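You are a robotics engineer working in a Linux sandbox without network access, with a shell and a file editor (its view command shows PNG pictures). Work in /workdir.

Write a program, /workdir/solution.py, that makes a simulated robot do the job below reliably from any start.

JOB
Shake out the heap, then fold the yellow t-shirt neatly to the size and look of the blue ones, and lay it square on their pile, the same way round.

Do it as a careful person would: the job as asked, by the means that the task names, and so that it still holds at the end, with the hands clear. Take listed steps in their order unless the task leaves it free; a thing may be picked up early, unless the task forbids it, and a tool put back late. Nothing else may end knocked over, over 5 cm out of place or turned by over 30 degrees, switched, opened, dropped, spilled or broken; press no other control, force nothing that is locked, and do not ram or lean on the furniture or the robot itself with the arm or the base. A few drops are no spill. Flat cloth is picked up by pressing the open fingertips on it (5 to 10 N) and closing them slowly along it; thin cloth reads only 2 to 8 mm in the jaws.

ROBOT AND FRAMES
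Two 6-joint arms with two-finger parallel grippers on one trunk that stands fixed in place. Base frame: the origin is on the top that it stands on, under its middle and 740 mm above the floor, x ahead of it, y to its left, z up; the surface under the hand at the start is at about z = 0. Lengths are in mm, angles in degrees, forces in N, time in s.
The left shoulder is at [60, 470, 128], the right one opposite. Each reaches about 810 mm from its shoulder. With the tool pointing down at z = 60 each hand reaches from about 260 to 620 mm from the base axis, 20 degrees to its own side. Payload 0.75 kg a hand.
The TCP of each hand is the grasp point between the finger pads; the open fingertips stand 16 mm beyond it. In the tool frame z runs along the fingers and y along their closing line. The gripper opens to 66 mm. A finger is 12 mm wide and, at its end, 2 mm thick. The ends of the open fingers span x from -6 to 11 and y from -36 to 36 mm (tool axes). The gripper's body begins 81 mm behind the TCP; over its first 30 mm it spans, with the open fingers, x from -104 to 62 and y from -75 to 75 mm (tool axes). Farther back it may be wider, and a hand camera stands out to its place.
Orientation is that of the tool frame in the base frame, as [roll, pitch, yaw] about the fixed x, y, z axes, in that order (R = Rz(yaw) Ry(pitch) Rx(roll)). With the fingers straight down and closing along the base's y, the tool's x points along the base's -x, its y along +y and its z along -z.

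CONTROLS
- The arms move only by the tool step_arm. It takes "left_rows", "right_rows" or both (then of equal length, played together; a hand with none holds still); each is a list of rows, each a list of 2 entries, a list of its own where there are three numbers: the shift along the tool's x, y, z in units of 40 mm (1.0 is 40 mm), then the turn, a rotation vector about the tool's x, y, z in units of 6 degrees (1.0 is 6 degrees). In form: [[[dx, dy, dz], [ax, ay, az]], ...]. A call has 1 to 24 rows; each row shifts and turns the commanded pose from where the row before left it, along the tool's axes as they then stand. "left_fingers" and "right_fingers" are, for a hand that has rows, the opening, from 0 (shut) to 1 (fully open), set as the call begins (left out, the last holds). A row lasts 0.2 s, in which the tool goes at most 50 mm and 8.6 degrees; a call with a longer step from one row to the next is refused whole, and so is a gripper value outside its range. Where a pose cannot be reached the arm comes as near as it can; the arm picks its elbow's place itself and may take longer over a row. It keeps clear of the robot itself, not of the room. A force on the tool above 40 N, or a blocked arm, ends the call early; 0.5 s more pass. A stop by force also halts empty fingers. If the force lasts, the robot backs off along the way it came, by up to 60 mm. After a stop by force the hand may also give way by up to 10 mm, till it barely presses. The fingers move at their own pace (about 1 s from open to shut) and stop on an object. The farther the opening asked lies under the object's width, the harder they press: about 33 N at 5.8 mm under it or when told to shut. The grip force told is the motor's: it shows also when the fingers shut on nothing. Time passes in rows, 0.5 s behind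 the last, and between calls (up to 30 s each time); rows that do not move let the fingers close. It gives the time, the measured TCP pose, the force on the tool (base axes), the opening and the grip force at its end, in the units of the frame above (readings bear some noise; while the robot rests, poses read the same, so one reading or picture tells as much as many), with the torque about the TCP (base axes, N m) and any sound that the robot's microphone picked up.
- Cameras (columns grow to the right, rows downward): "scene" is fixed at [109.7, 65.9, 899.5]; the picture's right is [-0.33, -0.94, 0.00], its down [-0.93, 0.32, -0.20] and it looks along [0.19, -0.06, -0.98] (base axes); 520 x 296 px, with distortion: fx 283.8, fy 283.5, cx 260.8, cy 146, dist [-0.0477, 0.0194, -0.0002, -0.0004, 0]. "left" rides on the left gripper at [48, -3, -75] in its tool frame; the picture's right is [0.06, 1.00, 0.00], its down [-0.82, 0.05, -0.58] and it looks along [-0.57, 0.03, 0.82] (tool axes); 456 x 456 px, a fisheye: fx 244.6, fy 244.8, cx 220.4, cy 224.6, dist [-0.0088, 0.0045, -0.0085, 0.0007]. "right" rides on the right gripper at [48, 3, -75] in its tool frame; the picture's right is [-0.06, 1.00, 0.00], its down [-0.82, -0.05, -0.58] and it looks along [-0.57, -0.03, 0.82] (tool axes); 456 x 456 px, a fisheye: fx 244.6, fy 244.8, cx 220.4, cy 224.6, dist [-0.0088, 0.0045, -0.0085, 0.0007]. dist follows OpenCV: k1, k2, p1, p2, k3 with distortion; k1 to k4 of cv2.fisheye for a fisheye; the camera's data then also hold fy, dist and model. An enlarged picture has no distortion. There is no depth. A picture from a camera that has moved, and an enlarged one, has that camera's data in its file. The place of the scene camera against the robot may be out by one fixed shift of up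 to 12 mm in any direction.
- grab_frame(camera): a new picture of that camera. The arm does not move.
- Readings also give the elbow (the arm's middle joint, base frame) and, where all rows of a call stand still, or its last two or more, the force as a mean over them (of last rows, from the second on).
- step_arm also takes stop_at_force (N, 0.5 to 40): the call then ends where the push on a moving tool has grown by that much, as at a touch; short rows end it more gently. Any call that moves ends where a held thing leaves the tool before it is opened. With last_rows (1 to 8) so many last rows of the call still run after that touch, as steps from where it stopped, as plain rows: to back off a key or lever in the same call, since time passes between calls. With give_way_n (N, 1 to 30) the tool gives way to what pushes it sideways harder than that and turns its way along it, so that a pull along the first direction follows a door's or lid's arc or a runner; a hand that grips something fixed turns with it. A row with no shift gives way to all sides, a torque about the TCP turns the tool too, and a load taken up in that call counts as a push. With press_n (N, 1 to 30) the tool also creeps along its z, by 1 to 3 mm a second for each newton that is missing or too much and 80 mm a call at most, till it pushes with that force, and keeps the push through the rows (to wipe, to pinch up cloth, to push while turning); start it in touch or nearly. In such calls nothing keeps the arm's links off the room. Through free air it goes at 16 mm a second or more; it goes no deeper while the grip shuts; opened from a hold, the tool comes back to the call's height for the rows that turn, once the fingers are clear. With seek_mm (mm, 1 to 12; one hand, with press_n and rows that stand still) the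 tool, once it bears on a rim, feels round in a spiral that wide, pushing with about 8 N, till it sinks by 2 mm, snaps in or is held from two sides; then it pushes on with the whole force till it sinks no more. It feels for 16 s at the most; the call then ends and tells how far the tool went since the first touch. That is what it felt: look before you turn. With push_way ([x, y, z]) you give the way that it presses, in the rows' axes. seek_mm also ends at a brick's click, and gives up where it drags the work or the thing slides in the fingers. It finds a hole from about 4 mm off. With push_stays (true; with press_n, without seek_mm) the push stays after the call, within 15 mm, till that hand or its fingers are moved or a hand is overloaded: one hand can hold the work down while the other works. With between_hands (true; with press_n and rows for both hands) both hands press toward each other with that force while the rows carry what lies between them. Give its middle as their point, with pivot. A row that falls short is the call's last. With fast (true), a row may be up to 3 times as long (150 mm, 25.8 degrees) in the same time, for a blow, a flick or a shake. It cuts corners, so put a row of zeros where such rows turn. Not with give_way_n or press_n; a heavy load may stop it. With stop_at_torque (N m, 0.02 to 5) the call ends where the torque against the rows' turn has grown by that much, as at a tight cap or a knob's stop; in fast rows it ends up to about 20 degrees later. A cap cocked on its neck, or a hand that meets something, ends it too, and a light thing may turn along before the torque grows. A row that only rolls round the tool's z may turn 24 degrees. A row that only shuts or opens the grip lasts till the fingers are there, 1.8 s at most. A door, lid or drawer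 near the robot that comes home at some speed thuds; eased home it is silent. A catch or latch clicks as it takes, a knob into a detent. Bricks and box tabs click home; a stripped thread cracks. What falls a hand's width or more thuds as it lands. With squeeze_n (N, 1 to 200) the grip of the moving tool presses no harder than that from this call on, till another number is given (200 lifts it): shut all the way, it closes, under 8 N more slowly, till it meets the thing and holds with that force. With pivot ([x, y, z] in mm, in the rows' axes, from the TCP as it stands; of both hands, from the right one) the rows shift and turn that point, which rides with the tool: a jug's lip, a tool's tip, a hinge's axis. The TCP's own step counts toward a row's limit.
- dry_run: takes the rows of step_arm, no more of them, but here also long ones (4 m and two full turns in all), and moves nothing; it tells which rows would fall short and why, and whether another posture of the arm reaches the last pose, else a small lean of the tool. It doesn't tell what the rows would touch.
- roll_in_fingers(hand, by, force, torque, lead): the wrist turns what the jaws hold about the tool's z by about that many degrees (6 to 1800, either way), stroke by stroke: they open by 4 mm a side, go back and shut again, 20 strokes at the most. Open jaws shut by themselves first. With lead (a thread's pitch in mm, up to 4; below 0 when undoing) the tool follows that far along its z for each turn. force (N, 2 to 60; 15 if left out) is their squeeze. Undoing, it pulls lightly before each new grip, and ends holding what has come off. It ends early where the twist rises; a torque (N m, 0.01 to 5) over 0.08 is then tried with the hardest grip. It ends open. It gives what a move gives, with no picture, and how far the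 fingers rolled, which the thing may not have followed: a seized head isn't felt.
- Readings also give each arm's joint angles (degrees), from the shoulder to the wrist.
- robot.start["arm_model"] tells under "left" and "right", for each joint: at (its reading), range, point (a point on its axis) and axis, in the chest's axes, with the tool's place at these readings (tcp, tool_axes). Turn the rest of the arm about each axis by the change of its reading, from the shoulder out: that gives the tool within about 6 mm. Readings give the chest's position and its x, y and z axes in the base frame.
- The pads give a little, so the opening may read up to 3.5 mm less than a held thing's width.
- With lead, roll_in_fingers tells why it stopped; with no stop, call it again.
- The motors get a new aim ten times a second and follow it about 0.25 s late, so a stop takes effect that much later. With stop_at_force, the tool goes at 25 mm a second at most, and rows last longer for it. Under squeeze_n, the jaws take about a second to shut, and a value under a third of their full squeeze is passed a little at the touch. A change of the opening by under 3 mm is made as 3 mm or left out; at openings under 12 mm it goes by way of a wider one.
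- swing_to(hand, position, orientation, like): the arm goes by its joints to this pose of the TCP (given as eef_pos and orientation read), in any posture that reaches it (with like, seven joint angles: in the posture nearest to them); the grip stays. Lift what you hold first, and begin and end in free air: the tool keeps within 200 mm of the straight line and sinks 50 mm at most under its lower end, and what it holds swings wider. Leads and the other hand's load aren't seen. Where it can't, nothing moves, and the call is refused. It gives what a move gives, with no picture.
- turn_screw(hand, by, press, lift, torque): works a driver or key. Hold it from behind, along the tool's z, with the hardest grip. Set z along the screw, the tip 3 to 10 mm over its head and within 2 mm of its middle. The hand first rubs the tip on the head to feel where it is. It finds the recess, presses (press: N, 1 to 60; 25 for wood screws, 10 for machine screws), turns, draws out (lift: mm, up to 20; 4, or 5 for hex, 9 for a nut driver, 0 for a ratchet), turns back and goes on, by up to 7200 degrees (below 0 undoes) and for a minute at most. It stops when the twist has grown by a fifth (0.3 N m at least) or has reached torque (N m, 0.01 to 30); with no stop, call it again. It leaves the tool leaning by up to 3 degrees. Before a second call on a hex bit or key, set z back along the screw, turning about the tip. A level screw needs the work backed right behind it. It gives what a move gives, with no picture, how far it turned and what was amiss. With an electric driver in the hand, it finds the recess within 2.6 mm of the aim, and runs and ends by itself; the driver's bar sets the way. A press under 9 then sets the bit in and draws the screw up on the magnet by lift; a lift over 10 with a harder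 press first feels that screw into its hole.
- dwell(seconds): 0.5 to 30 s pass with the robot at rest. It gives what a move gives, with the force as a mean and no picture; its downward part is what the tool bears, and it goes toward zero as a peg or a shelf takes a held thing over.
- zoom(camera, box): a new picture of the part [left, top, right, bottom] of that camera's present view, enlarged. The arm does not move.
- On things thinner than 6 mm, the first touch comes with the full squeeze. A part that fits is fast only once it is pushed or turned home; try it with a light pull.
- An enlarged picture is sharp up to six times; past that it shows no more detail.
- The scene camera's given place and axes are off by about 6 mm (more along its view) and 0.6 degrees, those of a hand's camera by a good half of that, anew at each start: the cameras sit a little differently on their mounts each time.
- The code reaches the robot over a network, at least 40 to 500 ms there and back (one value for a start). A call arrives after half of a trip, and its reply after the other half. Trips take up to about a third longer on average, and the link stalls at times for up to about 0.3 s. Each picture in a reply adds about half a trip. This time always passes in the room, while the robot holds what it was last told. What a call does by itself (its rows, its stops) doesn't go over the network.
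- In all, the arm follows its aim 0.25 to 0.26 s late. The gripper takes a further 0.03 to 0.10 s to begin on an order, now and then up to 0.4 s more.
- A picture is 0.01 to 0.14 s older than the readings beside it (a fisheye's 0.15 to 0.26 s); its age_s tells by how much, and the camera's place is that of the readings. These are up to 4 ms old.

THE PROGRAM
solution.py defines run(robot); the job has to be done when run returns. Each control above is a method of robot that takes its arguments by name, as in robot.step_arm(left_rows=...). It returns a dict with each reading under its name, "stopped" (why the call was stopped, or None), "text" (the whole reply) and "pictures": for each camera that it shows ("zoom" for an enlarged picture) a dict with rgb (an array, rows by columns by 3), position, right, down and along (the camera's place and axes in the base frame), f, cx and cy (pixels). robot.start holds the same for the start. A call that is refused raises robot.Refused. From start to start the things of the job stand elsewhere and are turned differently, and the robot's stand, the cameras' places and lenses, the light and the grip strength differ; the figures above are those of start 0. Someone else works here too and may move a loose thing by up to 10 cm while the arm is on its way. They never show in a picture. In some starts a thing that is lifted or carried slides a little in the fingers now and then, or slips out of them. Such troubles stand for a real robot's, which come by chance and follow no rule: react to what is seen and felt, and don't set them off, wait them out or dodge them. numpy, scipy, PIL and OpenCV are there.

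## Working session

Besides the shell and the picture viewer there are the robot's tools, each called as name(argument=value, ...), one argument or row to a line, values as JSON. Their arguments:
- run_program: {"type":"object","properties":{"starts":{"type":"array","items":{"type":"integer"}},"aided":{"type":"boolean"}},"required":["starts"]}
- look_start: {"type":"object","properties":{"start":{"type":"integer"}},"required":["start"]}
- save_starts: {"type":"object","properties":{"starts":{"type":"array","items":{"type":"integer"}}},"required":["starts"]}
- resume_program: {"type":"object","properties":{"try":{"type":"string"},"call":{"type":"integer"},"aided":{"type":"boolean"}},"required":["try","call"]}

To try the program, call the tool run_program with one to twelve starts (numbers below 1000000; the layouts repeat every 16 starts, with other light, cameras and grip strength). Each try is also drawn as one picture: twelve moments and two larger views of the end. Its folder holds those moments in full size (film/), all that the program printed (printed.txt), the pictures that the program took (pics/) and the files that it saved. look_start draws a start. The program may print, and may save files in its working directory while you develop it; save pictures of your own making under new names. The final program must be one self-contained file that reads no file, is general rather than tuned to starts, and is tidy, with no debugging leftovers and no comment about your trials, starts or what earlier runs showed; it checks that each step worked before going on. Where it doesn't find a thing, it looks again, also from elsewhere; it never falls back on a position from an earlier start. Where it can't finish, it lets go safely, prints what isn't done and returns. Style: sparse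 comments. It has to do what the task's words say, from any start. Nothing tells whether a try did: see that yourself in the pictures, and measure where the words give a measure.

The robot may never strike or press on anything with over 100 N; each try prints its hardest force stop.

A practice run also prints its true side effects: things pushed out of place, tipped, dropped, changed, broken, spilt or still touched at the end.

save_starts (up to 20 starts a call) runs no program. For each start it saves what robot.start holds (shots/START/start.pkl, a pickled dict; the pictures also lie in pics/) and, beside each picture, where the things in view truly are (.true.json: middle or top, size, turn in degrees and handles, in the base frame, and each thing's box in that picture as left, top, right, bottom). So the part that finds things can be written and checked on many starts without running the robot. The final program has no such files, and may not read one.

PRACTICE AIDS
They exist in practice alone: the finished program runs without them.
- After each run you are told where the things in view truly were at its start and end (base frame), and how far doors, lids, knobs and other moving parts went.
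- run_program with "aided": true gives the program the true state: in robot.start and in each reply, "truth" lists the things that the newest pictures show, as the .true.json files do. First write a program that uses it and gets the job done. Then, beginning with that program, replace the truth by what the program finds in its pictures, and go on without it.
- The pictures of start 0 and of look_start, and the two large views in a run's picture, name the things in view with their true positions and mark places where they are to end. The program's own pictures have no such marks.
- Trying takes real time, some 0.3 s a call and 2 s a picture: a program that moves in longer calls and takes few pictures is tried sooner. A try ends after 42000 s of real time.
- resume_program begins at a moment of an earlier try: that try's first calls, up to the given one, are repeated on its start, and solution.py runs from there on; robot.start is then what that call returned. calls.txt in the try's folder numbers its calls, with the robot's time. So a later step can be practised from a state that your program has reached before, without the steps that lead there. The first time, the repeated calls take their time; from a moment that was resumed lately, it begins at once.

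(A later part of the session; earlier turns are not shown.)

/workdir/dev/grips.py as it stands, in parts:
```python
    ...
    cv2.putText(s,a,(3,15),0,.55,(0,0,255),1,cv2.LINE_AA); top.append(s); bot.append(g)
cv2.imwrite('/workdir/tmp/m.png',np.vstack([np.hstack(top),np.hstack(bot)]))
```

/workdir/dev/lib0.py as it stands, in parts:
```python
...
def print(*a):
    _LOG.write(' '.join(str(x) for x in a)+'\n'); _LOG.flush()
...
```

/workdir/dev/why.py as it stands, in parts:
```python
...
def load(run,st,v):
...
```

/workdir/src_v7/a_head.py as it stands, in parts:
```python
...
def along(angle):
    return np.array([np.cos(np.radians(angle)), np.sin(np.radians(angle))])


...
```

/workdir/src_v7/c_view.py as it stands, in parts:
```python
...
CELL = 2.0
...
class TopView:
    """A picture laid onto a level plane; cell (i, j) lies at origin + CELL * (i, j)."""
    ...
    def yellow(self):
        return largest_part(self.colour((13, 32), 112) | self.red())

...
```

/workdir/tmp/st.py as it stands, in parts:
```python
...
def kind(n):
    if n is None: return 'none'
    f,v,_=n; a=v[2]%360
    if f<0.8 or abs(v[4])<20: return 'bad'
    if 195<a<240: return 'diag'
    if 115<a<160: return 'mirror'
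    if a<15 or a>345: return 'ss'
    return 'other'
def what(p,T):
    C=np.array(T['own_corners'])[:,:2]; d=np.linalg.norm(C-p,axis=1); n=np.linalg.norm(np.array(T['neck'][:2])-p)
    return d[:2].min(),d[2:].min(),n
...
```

```bash
cd /workdir && cat dev/collect.py tmp/st.py tmp/edit.py; cat dev/mock.py | head -80
```

```text
import sys,pickle,glob,re,cv2,numpy as np,ast
for f in sorted(glob.glob('/workdir/src/*.py')): exec(open(f).read())
D=[]
for run in sys.argv[1:]:
  for d in sorted(glob.glob('/workdir/runs/%03d_*'%int(run)),key=lambda d:int(d.split('start')[-1])):
    try: R=pickle.load(open(d+'/rec.pkl','rb'))
    except Exception: continue
    cur=None; prev='start'; pile=None
    for l in open(d+'/log.txt'):
        m=re.match(r'<v\d+> pile \[([^\]]*)\] (\S+)',l)
        if m: pile=(*np.array(m.group(1).split(),float),float(m.group(2)))
        m=re.match(r'<v(\d+)> lie \[(.*)\] ([\d.]+) (True|False) (\w+)',l)
        if m:
            v=int(m.group(1)); r=[x for x in R if x['v']==v-1 and x['name']=='zoom'][-1]
            Y=next((t for t in r['truth'] or [] if 'yellow' in t['name']),None)
            new=dict(id=f"{int(run)}:{d.split('start')[-1]}:{v}",values=np.array(m.group(2).split(),float),fit=float(m.group(3)),flat=m.group(4)=='True',pic=r['pic'],truth=Y,prev=prev,pile=pile,act=None,grip=None,next=None,rope=None)
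            if cur: cur['next']=(new['fit'],new['values'],new['flat'])
            cur=new; D.append(new); prev='same'; continue
        if cur is None:
            if '> laid' in l: prev='pile'
            continue
        m=re.match(r'<v\d+> sight left \[([^\]]*)\]',l)
        if m and cur['grip'] is None: cur['grip']=np.array(m.group(1).split(),float)
        if '> rope' in l:
            cur['act']='rope'; cur['rope']=int(l.split()[-1]); prev='slant' if cur['rope']>=370 else 'drop'
            v=int(re.match(r'<v(\d+)',l).group(1)); r=[x for x in R if x['v']==v-1 and x['name']=='zoom'][-1]
            cur['ropeid']=f"{int(run)}:{d.split('start')[-1]}:{v}"; cur['ropepic']=r['pic']; cur['ropetruth']=next((t for t in r['truth'] or [] if 'yellow' in t['name']),None); cur['end']=np.array(re.search(r'\[([^\]]*)\]',l).group(1).split(),float)
        if '> lay ' in l: cur['act']='lay'; prev='lay'
        if '> strip' in l: cur['act']='fold'; cur=None; prev='strip'
pickle.dump(D,open('/workdir/tmp/D.pkl','wb')); print(len(D))
import pickle,numpy as np,collections
D=pickle.load(open('/workdir/tmp/D.pkl','rb'))
def kind(n):
    if n is None: return 'none'
    f,v,_=n; a=v[2]%360
    if f<0.8 or abs(v[4])<20: return 'bad'
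    if 195<a<240: return 'diag'
    if 115<a<160: return 'mirror'
    if a<15 or a>345: return 'ss'
    return 'other'
def what(p,T):
    C=np.array(T['own_corners'])[:,:2]; d=np.linalg.norm(C-p,axis=1); n=np.linalg.norm(np.array(T['neck'][:2])-p)
    return d[:2].min(),d[2:].min(),n
S=collections.defaultdict(collections.Counter)
for d in D:
    if d['act']=='rope' and d['truth'] and d['ropetruth']:
        h,s,n=what(np.array([422,465.]),d['ropetruth']); h2,s2,n2=what(d['end'],d['ropetruth'])
        g='tip' if s<45 else 'hem' if h<40 else 'sleeve' if s<90 else 'neck' if n<80 else 'hem~' if h<90 else 'else'
        e='tip' if s2<45 else 'hem' if h2<35 else 'sleeve' if s2<90 and s2<h2 else 'neck' if n2<80 else 'hem~' if h2<90 else 'else'
        k='drop' if d['rope']<370 else kind(d['next'])
        S[g,e][k]+=1; S['prev',d['prev']][k]+=1; S['g',g][k]+=1
for k in sorted(S): print(k,dict(S[k]))
def sub(f,*pairs):
    p='/workdir/src/'+f; s=open(p).read()
    for a,b in zip(pairs[::2],pairs[1::2]):
        assert s.count(a)==1,(f,s.count(a),a)
        s=s.replace(a,b)
    open(p,'w').write(s)
def between(f,a,b,new):
    p='/workdir/src/'+f; s=open(p).read(); i=s.index(a); j=s.index(b,i) if b else len(s)
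    open(p,'w').write(s[:i]+new+s[j:])
import sys,pickle,json,numpy as np,importlib.util,os,time
from scipy.spatial.transform import Rotation as Rot
src=open('/workdir/dev/lib0.py').read().split('class Rig')[0]; exec(src)
class Mock:
    class Refused(Exception): pass
    def __init__(s,n=0):
        s.start=pickle.load(open(f'/workdir/shots/{n}/start.pkl','rb')); s.r={k:v for k,v in s.start.items() if k!='pictures'}
        s.truth=json.load(open(f'/workdir/shots/{n}/pics/000_scene.true.json'))['things']; s.start['truth']=s.truth; s.r['truth']=s.truth
        s.c={h:(np.array(s.r[h+'_eef_pos'],float),Rot.from_euler('xyz',s.r[h+'_orientation'],degrees=True)) for h in HANDS}; s.t=0; s.n=0
    def step_arm(s,**k):
        s.n+=1; assert s.n<900
        L={len(k[h+'_rows']) for h in HANDS if h+'_rows' in k}; assert len(L)==1 and 1<=min(L)<=24,L
        s.t+=0.7+0.2*min(L); m=3 if k.get('fast') else 1
        for h in HANDS:
            p,R=s.c[h]
            for i,(d,a) in enumerate(k.get(h+'_rows',[])):
                assert np.linalg.norm(d)*40<=50*m and np.linalg.norm(a)*6<=8.6*m,(d,a)
                p=p+R.apply(d)*40; R=R*Rot.from_rotvec(np.array(a)*6,degrees=True); q=joints(h,p,R.as_matrix())
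                if not(170<q['D']<600 and q['q2']<68 and -100<q['q6']<122 and abs(q['q7'])<172): print('MOCK unreachable',s.n,h,i,p.round(),{a:round(b) for a,b in q.items()})
            if 'press_n' in k and h+'_rows' in k and p[2]<45: p=np.array([p[0],p[1],16.])
            s.c[h]=(p,R); s.r[h+'_eef_pos']=p.tolist(); s.r[h+'_orientation']=R.as_euler('xyz',degrees=True).tolist()
            s.r[h+'_force']=[0,0,11 if 'press_n' in k else 0]
            if h+'_fingers' in k: s.r[h+'_grip_width']=max(3.5,66*k[h+'_fingers'])
        s.r['time_s']=round(s.t,1)
        return dict(s.r,stopped=None,text='')
    def dwell(s,seconds): return dict(s.r,stopped=None,text='')
    def grab_frame(s,camera):
        if camera=='scene' and os.environ.get('SCENE'):
            run,k=os.environ['SCENE'].split(':'); r=[r for r in pickle.load(open(run+'/rec.pkl','rb')) if r['n']==int(k)][0]; return dict(pictures={camera:r['pic']},truth=r['truth'],stopped=None)
        return dict(pictures={camera:s.start['pictures'][camera]},truth=s.truth,stopped=None)
    def zoom(s,camera,box):
        if SEQ:
            import glob
            run,st,v=(SEQ.pop(0) if len(SEQ)>1 else SEQ[0]).split(':'); R=pickle.load(open(glob.glob('/workdir/runs/%03d_start%s'%(int(run),st))[0]+'/rec.pkl','rb'))
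            r=[r for r in R if r['v']==int(v)-1 and r['name']=='zoom'][-1]; return dict(pictures={'zoom':r['pic']},truth=r['truth'],stopped=None)
        return dict(pictures={'zoom':s.start['pictures'][camera]},truth=s.truth,stopped=None)
SEQ=sys.argv[2:]
if __name__=='__main__':
    n=int(sys.argv[1]) if len(sys.argv)>1 else 0
    d=f'/workdir/tmp/mock_start{n}'; os.makedirs(d,exist_ok=True); os.chdir(d); open('log.txt','w')
    sp=importlib.util.spec_from_file_location('sol','/workdir/solution.py'); M=importlib.util.module_from_spec(sp); sp.loader.exec_module(M)
    M.register=lambda *a:(np.zeros(2),1.0)
    if hasattr(M,'Stacker'):
        T=[t for t in json.load(open(f'/workdir/shots/{n}/pics/000_scene.true.json'))['things'] if 'blue' in t['name']]; T=max(T,key=lambda t:t['centre'][2]); P=[M.Pile(*T['centre'][:2],T['yaw']-90)]
        def fp(s,covered=False): s.pile=P[0]; return P[0]
        pp=M.Stacker.push_pile
        def push(s,pile,*a): pp(s,pile,*a); P[0]=pile.pushed(*a)
        M.Stacker.find_pile=fp; M.Stacker.push_pile=push; M.Stacker.check_pile=lambda *a:0
    r=Mock(n); t=time.time(); M.run(r); print('mock done',r.n,'calls',round(r.t),'s; cpu',round(time.time()-t,1))
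```

```bash
cd /workdir && cat > tmp/bad.py <<'E'
import sys,pickle,glob,cv2,numpy as np
for f in sorted(glob.glob('/workdir/src/*.py')): exec(open(f).read())
D=pickle.load(open('/workdir/tmp/D.pkl','rb'))
B=[d for d in D if d['prev'] in sys.argv[1].split(',') and d['act']=='rope' and d['truth'] and int(d['id'].split(':')[0])>=int(sys.argv[2])]
print(len(B))
ims=[]
for d in B[int(sys.argv[3]):int(sys.argv[3])+24]:
    v=TopView(d['pic']); im=v.rgb[...,::-1].copy()
    def dot(p,c,r=5,t=-1): cv2.circle(im,tuple(((np.array(p[:2])-v.origin)/CELL)[::-1].round().astype(int).tolist()),r,c,t)
    C=d['truth']['own_corners']
    for p in C[:2]: dot(p,(255,0,0))
    for p in C[2:]: dot(p,(0,170,0))
    dot(d['truth']['neck'],(255,0,255))
    if d['grip'] is not None: dot(d['grip'],(0,0,0),9,2)
    im=np.ascontiguousarray(im[::-1,::-1][20:290,10:390]); cv2.putText(im,f"{d['id']} {d['fit']:.2f} {d['values'][4]:.0f} {d['rope']}",(3,16),0,0.55,(0,0,0),2); ims.append(cv2.resize(im,None,fx=.8,fy=.8))
while len(ims)%6: ims.append(ims[0]*0)
cv2.imwrite('/workdir/tmp/m.png',np.vstack([np.hstack(ims[i:i+6]) for i in range(0,len(ims),6)]))
E
python3 tmp/bad.py slant 42 0; python3 tmp/st.py
```

```text
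46
('else', 'else') {'bad': 1}
('else', 'hem') {'other': 1, 'bad': 1}
('else', 'hem~') {'bad': 1}
('else', 'sleeve') {'drop': 2}
('else', 'tip') {'ss': 1}
('g', 'else') {'other': 1, 'bad': 3, 'drop': 2, 'ss': 1}
('g', 'hem') {'other': 1, 'none': 1, 'bad': 9, 'drop': 3, 'mirror': 10}
('g', 'hem~') {'mirror': 5, 'ss': 2, 'drop': 6, 'bad': 7}
('g', 'neck') {'bad': 6, 'other': 2}
('g', 'sleeve') {'diag': 8, 'bad': 7, 'drop': 4, 'ss': 1}
('g', 'tip') {'diag': 89, 'ss': 18, 'bad': 18, 'drop': 4, 'other': 1}
('hem', 'else') {'drop': 2, 'bad': 1}
('hem', 'neck') {'other': 1, 'drop': 1, 'bad': 2}
('hem', 'sleeve') {'mirror': 1, 'bad': 3}
('hem', 'tip') {'none': 1, 'bad': 3, 'mirror': 9}
('hem~', 'else') {'bad': 1}
('hem~', 'neck') {'mirror': 1, 'ss': 2}
('hem~', 'sleeve') {'bad': 2, 'drop': 2}
('hem~', 'tip') {'mirror': 4, 'drop': 4, 'bad': 4}
('neck', 'hem') {'bad': 2, 'other': 1}
('neck', 'hem~') {'bad': 4, 'other': 1}
('prev', 'drop') {'mirror': 3, 'bad': 5, 'drop': 6, 'ss': 1}
('prev', 'lay') {'diag': 15, 'bad': 10, 'none': 1}
('prev', 'pile') {'bad': 8, 'diag': 2, 'ss': 1, 'mirror': 6}
('prev', 'same') {'drop': 2, 'ss': 1}
('prev', 'slant') {'ss': 11, 'diag': 22, 'other': 5, 'drop': 10, 'bad': 22, 'mirror': 4}
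('prev', 'start') {'diag': 58, 'ss': 8, 'bad': 5, 'drop': 1}
('prev', 'strip') {'mirror': 2}
('sleeve', 'hem') {'drop': 1, 'diag': 6}
('sleeve', 'hem~') {'bad': 4}
('sleeve', 'tip') {'diag': 2, 'bad': 3, 'ss': 1, 'drop': 3}
('tip', 'hem') {'diag': 77, 'bad': 4, 'other': 1}
('tip', 'hem~') {'diag': 9, 'bad': 1}
('tip', 'sleeve') {'drop': 1}
('tip', 'tip') {'ss': 18, 'bad': 13, 'drop': 3, 'diag': 3}
```

View /workdir/tmp/m.png

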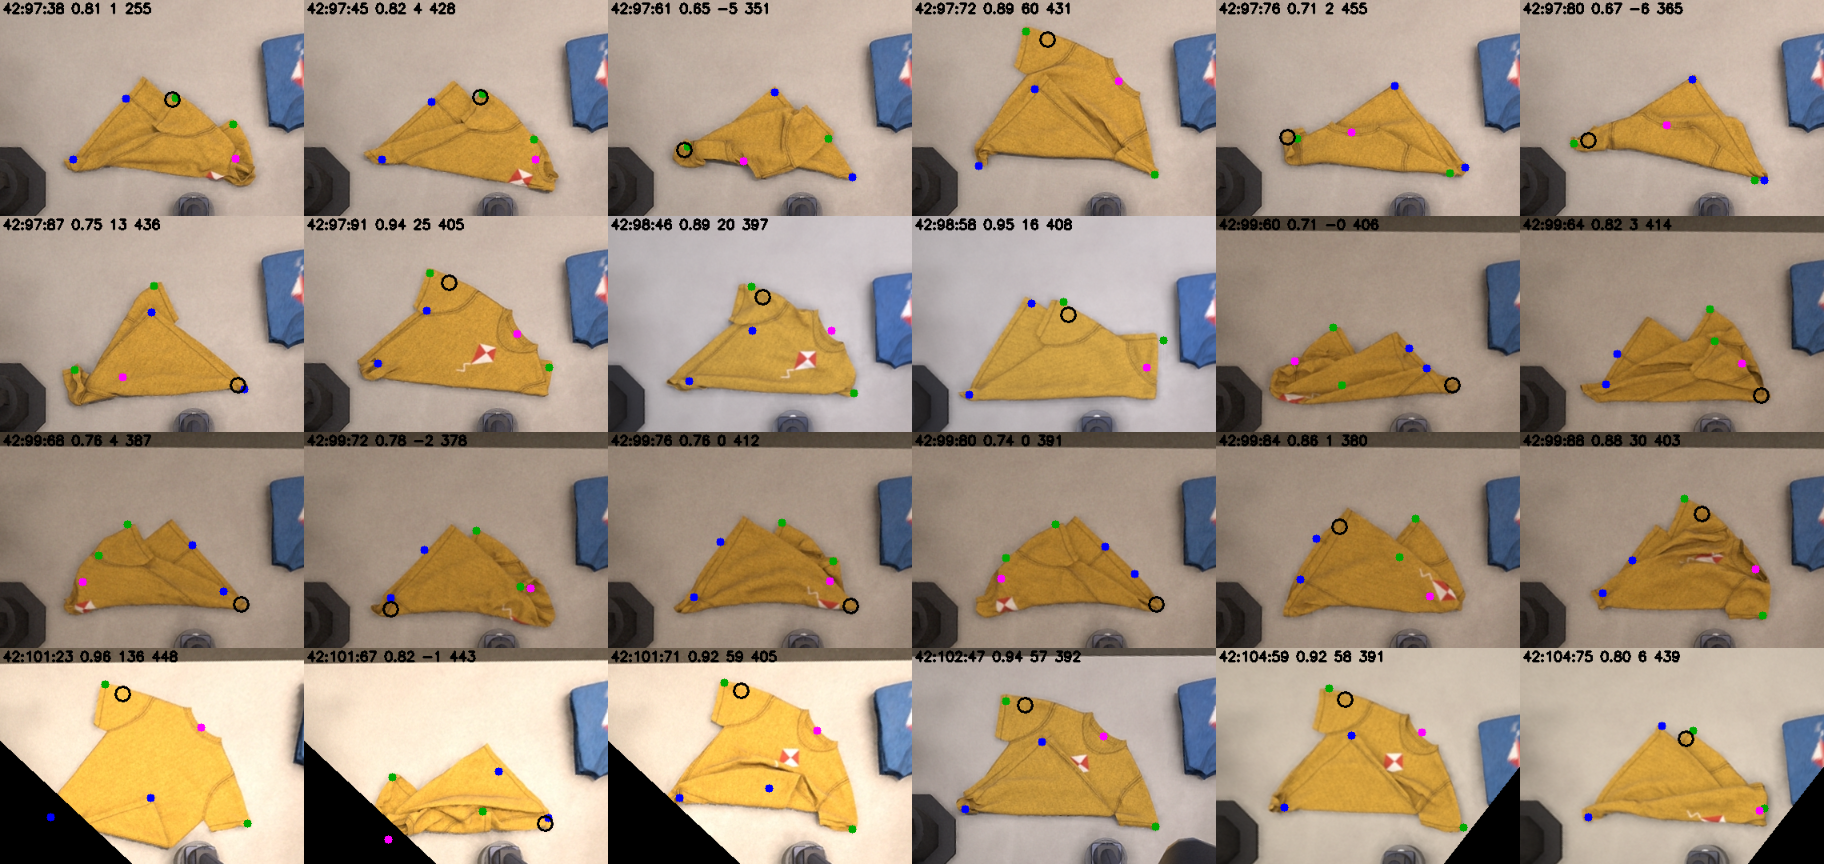

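```bash
cd /workdir && cat > tmp/bad2.py <<'E'
import sys,pickle,glob,cv2,numpy as np
for f in sorted(glob.glob('/workdir/src/*.py')): exec(open(f).read())
exec(open('/workdir/tmp/st.py').read().split('S=coll')[0])
B=[]
for d in D:
    if d['act']=='rope' and d['truth'] and d['ropetruth']:
        h,s,n=what(np.array([422,465.]),d['ropetruth'])
        g='tip' if s<45 else 'hem' if h<40 else 'sleeve' if s<90 else 'neck' if n<80 else 'hem~' if h<90 else 'else'
        k='drop' if d['rope']<370 else kind(d['next']); d['k']=k
        if g in sys.argv[1].split(',') and k in sys.argv[2].split(','): B.append(d)
print(len(B))
ims=[]
for d in B[::-1][int(sys.argv[3]):int(sys.argv[3])+12]:
  for pic,T,g in ((d['pic'],d['truth'],d['grip']),(d['ropepic'],d['ropetruth'],d['end'])):
    v=TopView(pic); im=v.rgb[...,::-1].copy()
    def dot(p,c,r=5,t=-1): cv2.circle(im,tuple(((np.array(p[:2])-v.origin)/CELL)[::-1].round().astype(int).tolist()),r,c,t)
    C=T['own_corners']
    for p in C[:2]: dot(p,(255,0,0))
    for p in C[2:]: dot(p,(0,170,0))
    dot(T['neck'],(255,0,255))
    if g is not None: dot(g,(0,0,0),9,2)
    im=np.ascontiguousarray(im[::-1,::-1][20:290,0:380]); cv2.putText(im,f"{d['id']} {d['fit']:.2f} {d['k']} {d['rope']}",(3,16),0,0.55,(0,0,0),2); ims.append(cv2.resize(im,None,fx=.8,fy=.8))
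while len(ims)%6: ims.append(ims[0]*0)
cv2.imwrite('/workdir/tmp/m.png',np.vstack([np.hstack(ims[i:i+6]) for i in range(0,len(ims),6)]))
E
python3 tmp/bad2.py sleeve bad,drop,ss,diag 0
```

```text
20
```

View /workdir/tmp/m.png

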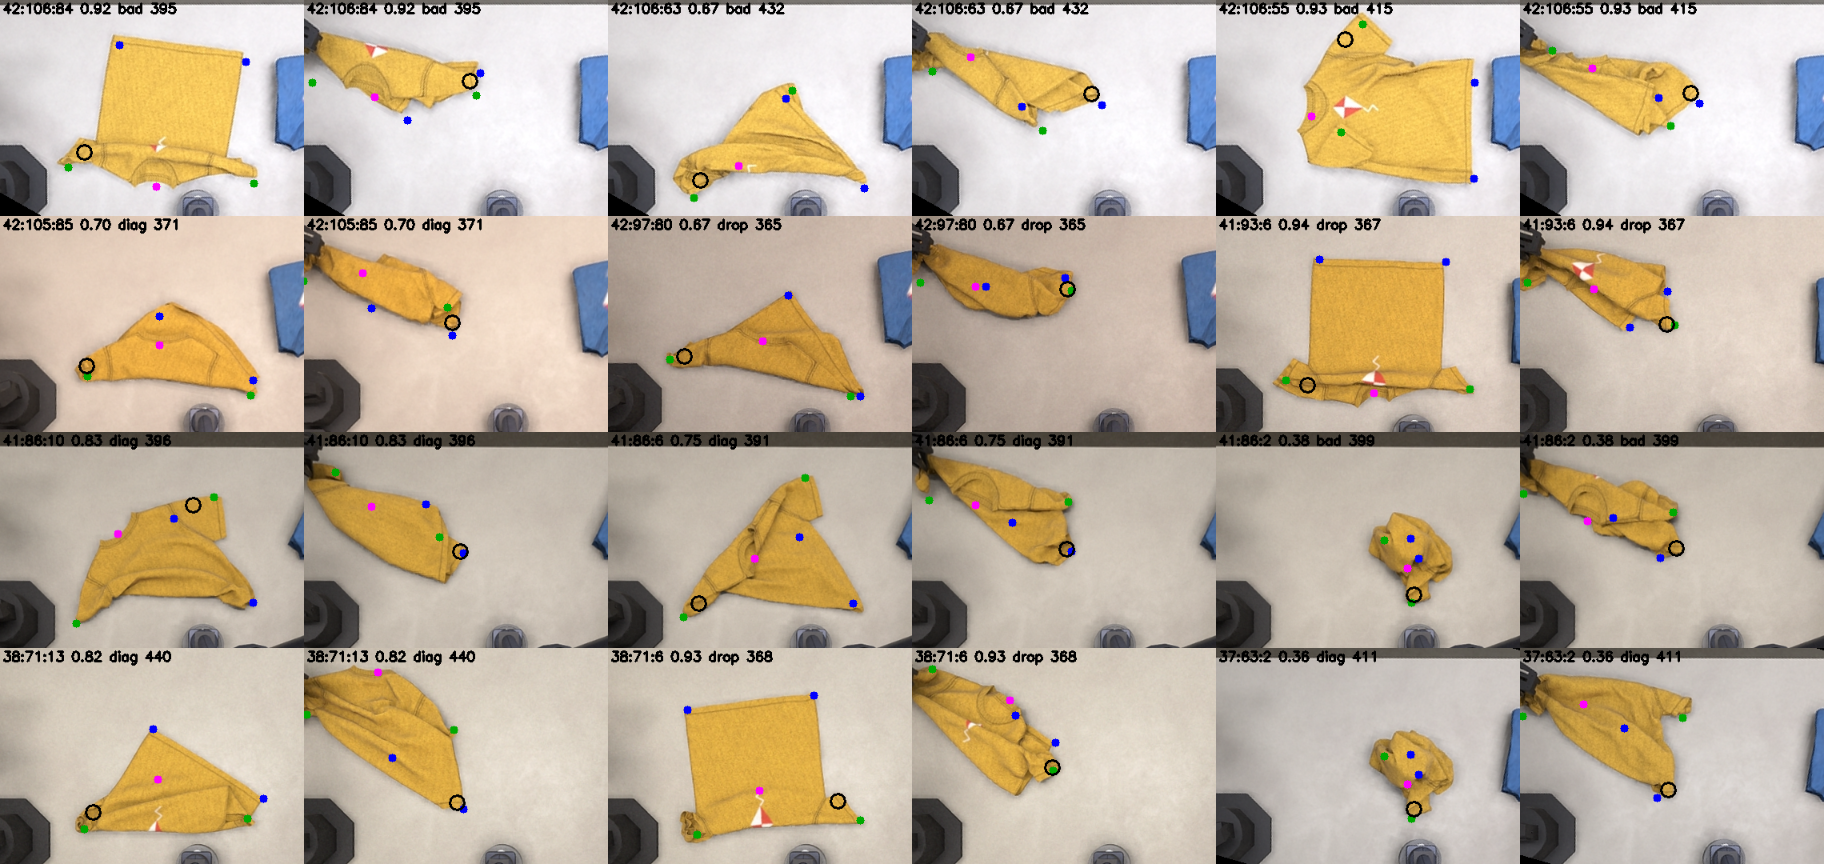

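```bash
cd /workdir && cat > tmp/pol.py <<'E'
import sys,pickle,glob,cv2,numpy as np
for f in sorted(glob.glob('/workdir/src/*.py')): exec(open(f).read())
exec(open('/workdir/tmp/st.py').read().split('S=coll')[0])
def lab(p,T):
    h,s,n=what(p,T)
    return 'both' if s<50 and h<40 else 'tip' if s<55 else 'hem' if h<50 else 'sleeve' if s<90 else 'else'
S=collections.defaultdict(collections.Counter)
for d in D:
    if d['truth'] and d['prev'] in('slant','lay','drop','pile') and (d['fit']<0.8 or abs(d['values'][4])<15) and int(d['id'].split(':')[0])>=30:
        v=TopView(d['pic']); c=v.yellow(); P=v.places[c]
        if len(P)<1000: continue
        for th in (-90,-60,-30,0,30,60,90):
            S[d['prev'],th][lab(P[(P@along(th)).argmax()],d['truth'])]+=1
        red=v.red()&c
        if red.sum()>15:
            pr=v.places[red].mean(0); th=30*np.sign(pr[1]-P.mean(0)[1])
            S[d['prev'],1000][lab(P[(P@along(th)).argmax()],d['truth'])]+=1
for k in sorted(S): print(k,dict(S[k]))
E
python3 tmp/pol.py; for r in 041 042; do for d in runs/${r}_*; do awk '/> rope/{r=$NF;f=1} f&&/ F L/{print FILENAME, r, $0; f=0; g=1} g&&/> lie/{print "   ->",$0; g=0}' $d/log.txt | sed -e 's/\[[0-9]* t=[^]]*\]//; s/[LRF]\[[^]]*\]//g' | cut -c1-90 | paste - - ; done; done | awk '{$1=substr($1,6,12); print}' | cut -c1-150 | head -90
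```

```text
('drop', -90) {'hem': 1, 'both': 3, 'tip': 7, 'sleeve': 3, 'else': 3}
('drop', -60) {'hem': 2, 'else': 6, 'tip': 6, 'sleeve': 2, 'both': 1}
('drop', -30) {'else': 11, 'tip': 2, 'sleeve': 2, 'both': 1, 'hem': 1}
('drop', 0) {'else': 13, 'tip': 3, 'hem': 1}
('drop', 30) {'else': 9, 'tip': 4, 'sleeve': 2, 'both': 1, 'hem': 1}
('drop', 60) {'else': 9, 'tip': 4, 'sleeve': 2, 'both': 1, 'hem': 1}
('drop', 90) {'sleeve': 2, 'tip': 6, 'hem': 5, 'else': 4}
('drop', 1000) {'sleeve': 2, 'else': 2}
('lay', -90) {'hem': 5}
('lay', -60) {'hem': 4, 'tip': 1}
('lay', -30) {'hem': 1, 'tip': 4}
('lay', 0) {'hem': 1, 'tip': 4}
('lay', 30) {'hem': 1, 'tip': 4}
('lay', 60) {'tip': 3, 'else': 2}
('lay', 90) {'tip': 1, 'sleeve': 1, 'else': 3}
('lay', 1000) {'tip': 1}
('pile', -90) {'hem': 10, 'else': 5, 'tip': 1}
('pile', -60) {'hem': 12, 'tip': 1, 'sleeve': 1, 'else': 2}
('pile', -30) {'hem': 11, 'tip': 1, 'else': 3, 'sleeve': 1}
('pile', 0) {'else': 14, 'hem': 1, 'sleeve': 1}
('pile', 30) {'else': 16}
('pile', 60) {'else': 16}
('pile', 90) {'else': 15, 'sleeve': 1}
('slant', -90) {'hem': 20, 'both': 8, 'tip': 4, 'else': 16, 'sleeve': 1}
('slant', -60) {'hem': 11, 'both': 4, 'else': 14, 'tip': 14, 'sleeve': 6}
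('slant', -30) {'hem': 13, 'else': 10, 'tip': 18, 'sleeve': 6, 'both': 2}
('slant', 0) {'hem': 17, 'else': 10, 'tip': 16, 'sleeve': 4, 'both': 2}
('slant', 30) {'hem': 14, 'else': 12, 'tip': 15, 'sleeve': 8}
('slant', 60) {'sleeve': 5, 'else': 17, 'tip': 19, 'hem': 8}
('slant', 90) {'sleeve': 8, 'tip': 19, 'hem': 7, 'else': 15}
('slant', 1000) {'else': 3, 'tip': 1, 'sleeve': 3}
041_start80/ 408 9r F w4.2 g33.4 w2.7 g29.8 -> <v06> lie [197. 81. 213. 45. 60.] 0.878 False False [([310.0, -349.0, 31.0], 3.0)
041_start81/ 450 9r F w3.2 g20.8 w3.2 g21.0 -> <v06> lie [173. 107. 215. 44. 42.] 0.89 False False [([339.0, -425.0, 31.0], -9.0)
041_start82/ 430 9r F w2.5 g21.2 w3.0 g20.9 -> <v06> lie [206. 83. 351. 273. 83.] 0.965 False False [([305.0, -359.0, 31.0], 25.0
041_start82/ 399 9r F w3.3 g21.4 w2.4 g17.6 -> <v22> lie [144. 113. 231. 48. 60.] 0.939 False True [([305.0, -359.0, 31.0], 25.0)
041_start83/ 432 9r F w4.9 g20.4 w3.5 g21.1 -> <v06> lie [212. 89. 209. 47. 61.] 0.921 False False [([325.0, -299.0, 31.0], 21.0
041_start84/ 440 9r F w2.3 g19.6 w3.4 g23.8 -> <v06> lie [159. 112. 222. 44. 39.] 0.935 False False [([309.0, -346.0, 31.0], 27.0
041_start85/ 434 9r F w3.4 g33.2 w3.5 g30.2 -> <v06> lie [172. 103. 220. 45. 47.] 0.924 False False [([330.0, -344.0, 31.0], -5.0
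041_start86/ 399 9r F w2.9 g28.6 w2.6 g29.4 -> <v06> lie [280. 139. 263. 235. 27.] 0.748 False False [([305.0, -332.0, 31.0], -24.
041_start86/ 391 9r F w5.3 g33.1 w3.4 g33.0 -> <v10> lie [141. 64. 221. 49. 37.] 0.827 False False [([305.0, -332.0, 31.0], -24.
041_start86/ 396 9r F w2.9 g26.3 w2.9 g27.6 -> <v14> lie [136. 116. 230. 39. 34.] 0.897 False True [([305.0, -332.0, 31.0], -24.0
041_start87/ 423 9r F w4.2 g25.9 w3.2 g20.7 -> <v06> lie [169. 100. 221. 45. 45.] 0.91 False False [([304.0, -425.0, 31.0], 10.0)
041_start88/ 449 9r F w3.1 g26.7 w3.1 g31.3 -> <v06> lie [170. 116. 218. 44. 42.] 0.936 False False [([268.0, -294.0, 31.0], 33.0
041_start91/ 454 9r F w3.2 g22.2 w3.2 g20.3 -> <v07> lie [178. 111. 218. 45. 58.] 0.95 False False [([316.0, -422.0, 31.0], -11.0
041_start93/ 429 9r F w3.1 g33.1 w3.4 g33.1 -> <v06> lie [209. 102. -2. 277. 121.] 0.94 False True [([273.0, -326.0, 31.0], 3.0),
041_start93/ 367 9r F w1.9 g22.4 runs/041_start93/log.txt 449 9r F w1.9 g22.6 w3.6 g32.0
 <v15> lie [229. 108. -4. 268. 97.] 0.945 False False [([273.0, -326.0, 31.0], 3.0)
041_start95/ 430 9r F w3.5 g27.1 w3.5 g32.8 -> <v06> lie [197. 89. 211. 44. 70.] 0.939 False False [([254.0, -301.0, 31.0], -4.0
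042_start101 446 9r F w3.2 g22.9 w3.4 g21.9 -> <v06> lie [172. 102. 219. 46. 52.] 0.949 False False [([330.0, -344.0, 31.0], -5.0
042_start101 411 9r F w3.7 g25.9 w3.2 g22.4 -> <v23> lie [192. 114. 139. 118. 136.] 0.96 False False [([330.0, -344.0, 31.0], -5.0)
042_start101 448 9r F w3.4 g26.1 w2.9 g23.0 -> <v27> lie [146. 105. 227. 38. 25.] 0.844 False False [([330.0, -344.0, 31.0], -5.0
042_start101 397 9r F w3.0 g28.0 w3.4 g26.1 -> <v67> lie [ 62. 95. 98. 180. -1.] 0.823 False False [([322.0, -270.0, 31.0], 9.0)
042_start101 443 9r F w2.6 g22.4 w2.2 g25.1 -> <v71> lie [198. 100. 136. 130. 59.] 0.918 False True [([322.0, -270.0, 31.0], 9.0),
042_start101 405 9r F w2.9 g24.0 w3.5 g23.4 -> <v75> lie [148. 92. 225. 45. 50.] 0.894 False True [([322.0, -270.0, 31.0], 9.0),
042_start102 426 9r F w3.2 g22.0 w4.2 g21.5 -> <v06> lie [192. 83. 214. 43. 68.] 0.875 False False [([305.0, -332.0, 31.0], -24.
042_start102 444 9r F w3.2 g20.6 w3.1 g22.6 -> <v47> lie [179. 125. 143. 125. 57.] 0.937 False True [([318.0, -269.0, 31.0], 9.0),
042_start102 392 9r F w3.2 g21.2 w2.4 g22.2 -> <v51> lie [141. 99. 229. 38. 56.] 0.851 False True [([318.0, -269.0, 31.0], 9.0),
042_start104 453 9r F w2.5 g29.9 w2.5 g26.4 -> <v06> lie [166. 114. 218. 44. 41.] 0.926 False False [([268.0, -294.0, 31.0], 33.0
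042_start104 433 9r F w3.5 g33.0 w3.0 g27.8 -> <v59> lie [184. 112. 136. 130. 58.] 0.922 False True [([250.0, -282.0, 31.0], 8.0),
042_start104 391 9r F w3.0 g28.9 w2.3 g29.3 -> <v63> lie [107. 68. 235. 40. 11.] 0.81 False True [([250.0, -282.0, 31.0], 8.0)]
042_start104 422 9r F w2.1 g26.9 w3.5 g29.0 -> <v75> lie [102. 76. 126. 141. 6.] 0.797 False False [([250.0, -282.0, 31.0], 8.0)
042_start104 439 9r F w3.5 g26.5 w6.4 g5.2 -> <v79> lie [ 76. 100. 314. 315. 2.] 0.807 False True [([250.0, -282.0, 31.0], 8.0),
042_start104 430 9r F w3.9 g32.9 w3.2 g29.0 -> <v87> lie [165. 117. 224. 38. 25.] 0.843 False False [([250.0, -282.0, 31.0], 8.0)
042_start105 432 9r F w3.5 g20.3 w3.5 g22.8 -> <v06> lie [163. 98. 221. 44. 41.] 0.821 False False [([306.0, -360.0, 31.0], -4.0
042_start105 396 9r F w2.8 g18.4 w3.8 g24.7 -> <v46> lie [ 75. 70. 99. 181. -2.] 0.704 False False [([288.0, -258.0, 31.0], 10.0
042_start105 337 9r F w2.0 g22.5 -> <v52> lie [231. 366. 72. 180. -1.] 0.794 False True [([288.0, -258.0, 31.0], 10.0)
042_start105 355 9r F w4.0 g25.0 -> <v55> lie [256. 351. 74. 180. 0.] 0.619 False False [([288.0, -258.0, 31.0], 10.0
042_start105 354 9r F w3.0 g20.1 runs/042_start105/log.txt 381 9r F w2.5 g20.4 w4.8 g21.2
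 <v59> lie [ 61. 26. 202. 75. 1.] 0.703 False False [([288.0, -258.0, 31.0], 10.0 runs/042_start105/log.txt 341 9r F w4.0 g24.4
 <v65> lie [241. 401. 71. 181. -3.] 0.705 False True [([288.0, -258.0, 31.0], 10.0) runs/042_start105/log.txt 344 9r F w3.0 g24.2
 <v68> lie [266. 373. 259. 359. -4.] 0.68 False False [([288.0, -258.0, 31.0], 10.0) runs/042_start105/log.txt 348 9r F w2.2 g22.5
042_start105 382 9r F w2.2 g22.2 w6.8 g2.9 -> <v72> lie [130. 94. 140. 135. 41.] 0.856 False True [([288.0, -258.0, 31.0], 10.0)
042_start105 382 9r F w3.0 g25.0 w3.5 g20.8 -> <v77> lie [142. 105. 20. 250. 44.] 0.818 False False [([288.0, -258.0, 31.0], 10.0
042_start105 380 9r F w3.5 g25.0 w3.8 g22.1 -> <v81> lie [ 91. 83. 62. 210. 12.] 0.912 False False [([288.0, -258.0, 31.0], 10.0
042_start105 426 9r F w3.0 g18.6 w3.8 g25.2 -> <v85> lie [105. 77. 40. 224. 2.] 0.702 False False [([288.0, -258.0, 31.0], 10.0
042_start105 371 9r F w4.5 g25.1 w3.2 g20.2 -> <v89> lie [164. 71. 224. 44. 46.] 0.81 False False [([288.0, -258.0, 31.0], 10.0)
042_start106 453 9r F w3.1 g30.8 w3.1 g29.6 -> <v06> lie [184. 106. 216. 44. 60.] 0.94 False False [([283.0, -318.0, 31.0], 28.0)
042_start106 374 9r F w3.1 g32.7 w3.1 g24.9 -> <v39> lie [ 79. 71. 268. 360. -0.] 0.803 False False [([259.0, -278.0, 31.0], 2.0)
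042_start106 375 9r F w3.8 g31.9 w2.5 g32.9 -> <v43> lie [ 64. 88. 92. 184. -9.] 0.797 False False [([259.0, -278.0, 31.0], 2.0)
042_start106 398 9r F w3.3 g33.0 w2.2 g26.4 -> <v47> lie [ 99. 113. 305. 328. 21.] 0.928 False False [([259.0, -278.0, 31.0], 2.0)
042_start106 415 9r F w3.1 g28.1 w3.1 g32.6 -> <v59> lie [ 94. 109. 93. 180. 0.] 0.57 False False [([259.0, -278.0, 31.0], 2.0),
042_start106 386 9r F w7.3 g3.8 w2.5 g31.3 -> <v63> lie [ 75. 116. 96. 182. -6.] 0.673 False False [([259.0, -278.0, 31.0], 2.0)
042_start106 432 9r F w3.9 g33.0 w1.6 g24.8 -> <v67> lie [103. 119. 307. 318. -3.] 0.705 False False [([259.0, -278.0, 31.0], 2.0)
042_start106 412 9r F w4.6 g33.0 w3.3 g33.4 -> <v71> lie [109. 104. 227. 43. 10.] 0.807 False False [([259.0, -278.0, 31.0], 2.0)
042_start106 434 9r F w3.8 g30.2 w3.4 g31.7 -> <v80> lie [ 99. 87. 43. 222. -1.] 0.702 False False [([259.0, -278.0, 31.0], 2.0)
042_start106 441 9r F w1.9 g21.9 w4.3 g33.1 -> <v84> lie [212. 85. 353. 278. 115.] 0.916 False False [([259.0, -278.0, 31.0], 2.0)
042_start106 395 9r F w4.2 g32.7 w4.0 g32.8 -> <v88> lie [ 53. 94. 227. 46. -7.] 0.762 False False [([259.0, -278.0, 31.0], 2.0)
042_start106 415 9r F w2.5 g32.6 w3.4 g27.9 -> <v92> lie [218. 116. 362. 265. 103.] 0.924 False False [([259.0, -278.0, 31.0], 2.0)
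042_start106 397 9r F w3.4 g29.9 w4.3 g32.4 -> <v96> lie [143. 90. 1. 268. 59.] 0.914 False False [([259.0, -278.0, 31.0], 2.0)
042_start106 447 9r F w2.5 g25.6 w3.8 g32.9 -> <v108> lie [120. 78. 48. 215. 2.] 0.935 False False [([259.0, -278.0, 31.0], 2.0
042_start107 454 9r F w2.9 g23.7 w3.4 g26.9 -> <v06> lie [176. 107. 216. 46. 55.] 0.944 False False [([316.0, -422.0, 31.0], -11.
042_start107 458 9r F w3.4 g22.9 w3.1 g24.9 -> <v40> lie [198. 114. 135. 128. 59.] 0.936 False True [([308.0, -272.0, 31.0], 3.0),
042_start107 422 9r F w2.9 g22.2 w2.1 g27.1 -> <v44> lie [150. 103. 227. 40. 29.] 0.86 False True [([308.0, -272.0, 31.0], 3.0),
042_start108 442 9r F w3.1 g32.1 w2.7 g31.0 -> <v06> lie [222. 89. 205. 47. 65.] 0.927 False False [([323.0, -369.0, 31.0], -18.
042_start108 444 9r F w3.1 g31.9 w3.9 g31.0 -> <v43> lie [169. 93. 131. 131. 43.] 0.93 False True [([328.0, -279.0, 31.0], 6.0),
042_start108 402 9r F w2.7 g33.4 w2.0 g27.6 -> <v47> lie [162. 114. 225. 39. 51.] 0.855 False True [([328.0, -279.0, 31.0], 6.0),
042_start108 405 9r F w2.7 g30.2 w2.3 g23.3 -> <v59> lie [154. 109. 226. 43. 36.] 0.902 False True [([328.0, -279.0, 31.0], 6.0),
042_start108 421 9r F w3.1 g29.4 w2.3 g30.3 -> <v67> lie [169. 102. 223. 44. 51.] 0.895 False True [([328.0, -279.0, 31.0], 6.0),
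042_start110 430 9r F w2.9 g24.2 w3.5 g28.0 -> <v06> lie [220. 91. 356. 271. 96.] 0.928 False False [([325.0, -353.0, 31.0], -2.0
042_start110 444 9r F w3.2 g22.0 w3.8 g28.1 -> <v43> lie [180. 113. 137. 125. 55.] 0.932 False True [([315.0, -275.0, 31.0], 3.0),
042_start110 423 9r F w3.2 g27.8 w2.6 g21.2 -> <v47> lie [161. 100. 221. 43. 46.] 0.853 False True [([315.0, -275.0, 31.0], 3.0),
042_start111 411 9r F w3.8 g21.4 w2.9 g20.5 -> <v06> lie [188. 73. 222. 39. 64.] 0.851 False False [([254.0, -301.0, 31.0], -4.0
042_start111 402 9r F w2.9 g21.4 w6.7 g3.2 -> <v42> lie [ 71. 81. 271. 0. 1.] 0.688 False False [([247.0, -265.0, 31.0], 8.0)
042_start111 386 9r F w3.8 g18.0 w2.9 g20.4 -> <v46> lie [ 70. 71. 277. -1. -3.] 0.674 False False [([247.0, -265.0, 31.0], 8.0)
042_start111 396 9r F w2.9 g19.6 w2.9 g20.4 -> <v50> lie [ 71. 91. 103. 180. 1.] 0.792 False False [([247.0, -265.0, 31.0], 8.0)
042_start111 375 9r F w3.2 g16.8 w3.5 g21.2 -> <v54> lie [ 93. 81. 8. 268. 30.] 0.867 False False [([247.0, -265.0, 31.0], 8.0)
042_start111 430 9r F w3.5 g21.0 w3.2 g18.5 -> <v58> lie [124. 124. 299. 329. 23.] 0.941 False False [([247.0, -265.0, 31.0], 8.0)
042_start111 416 9r F w3.5 g17.4 w3.2 g18.8 -> <v91> lie [157. 111. 226. 42. 38.] 0.907 False True [([247.0, -265.0, 31.0], 8.0),
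042_start97/ 446 9r F w2.8 g24.8 w3.1 g26.8 -> <v06> lie [180. 103. 218. 41. 44.] 0.926 False False [([339.0, -425.0, 31.0], -9.0
042_start97/ 418 9r F w3.3 g24.1 w6.5 g5.3 -> <v38> lie [ 93. 65. 122. 143. 1.] 0.808 False False [([321.0, -260.0, 31.0], 8.0)
042_start97/ 255 9r F w2.6 g21.4 runs/042_start97/log.txt 432 9r F w2.6 g21.2 w7.2 g4.3
 <v45> lie [ 96. 73. 120. 140. 4.] 0.816 False False [([321.0, -260.0, 31.0], 8.0) runs/042_start97/log.txt 428 9r F w2.8 g25.7 w3.2 g27.8
 <v49> lie [220. 104. -0. 268. 91.] 0.943 False False [([321.0, -260.0, 31.0], 8.0) runs/042_start97/log.txt 430 9r F w3.1 g23.4 w2.8 g23.2
 <v61> lie [ 95. 102. 88. 182. -5.] 0.654 False False [([321.0, -260.0, 31.0], 8.0) runs/042_start97/log.txt 351 9r F w5.0 g27.7
 <v67> lie [224. 403. 265. 362. -7.] 0.69 False False [([321.0, -260.0, 31.0], 8.0), runs/042_start97/log.txt 342 9r F w3.9 g27.4
042_start97/ 435 9r F w3.9 g27.2 w3.9 g28.2 -> <v72> lie [205. 107. 134. 132. 60.] 0.894 False False [([321.0, -260.0, 31.0], 8.0)
042_start97/ 431 9r F w3.0 g23.2 w3.5 g28.2 -> <v76> lie [100. 91. 94. 179. 2.] 0.708 False False [([321.0, -260.0, 31.0], 8.0)
042_start97/ 455 9r F w3.6 g28.0 w4.2 g28.2 -> <v80> lie [120. 96. 41. 220. -6.] 0.665 False False [([321.0, -260.0, 31.0], 8.0)
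042_start97/ 365 9r F w4.2 g28.1 runs/042_start97/log.txt 409 9r F w4.0 g27.5 w2.8 g27.0
 <v87> lie [ 98. 115. 28. 246. 13.] 0.749 False False [([321.0, -260.0, 31.0], 8.0) runs/042_start97/log.txt 436 9r F w3.7 g23.6 w3.5 g27.9
 <v91> lie [139. 106. 127. 137. 25.] 0.945 False True [([321.0, -260.0, 31.0], 8.0), runs/042_start97/log.txt 405 9r F w2.8 g24.0 w3.5 g23.9
```

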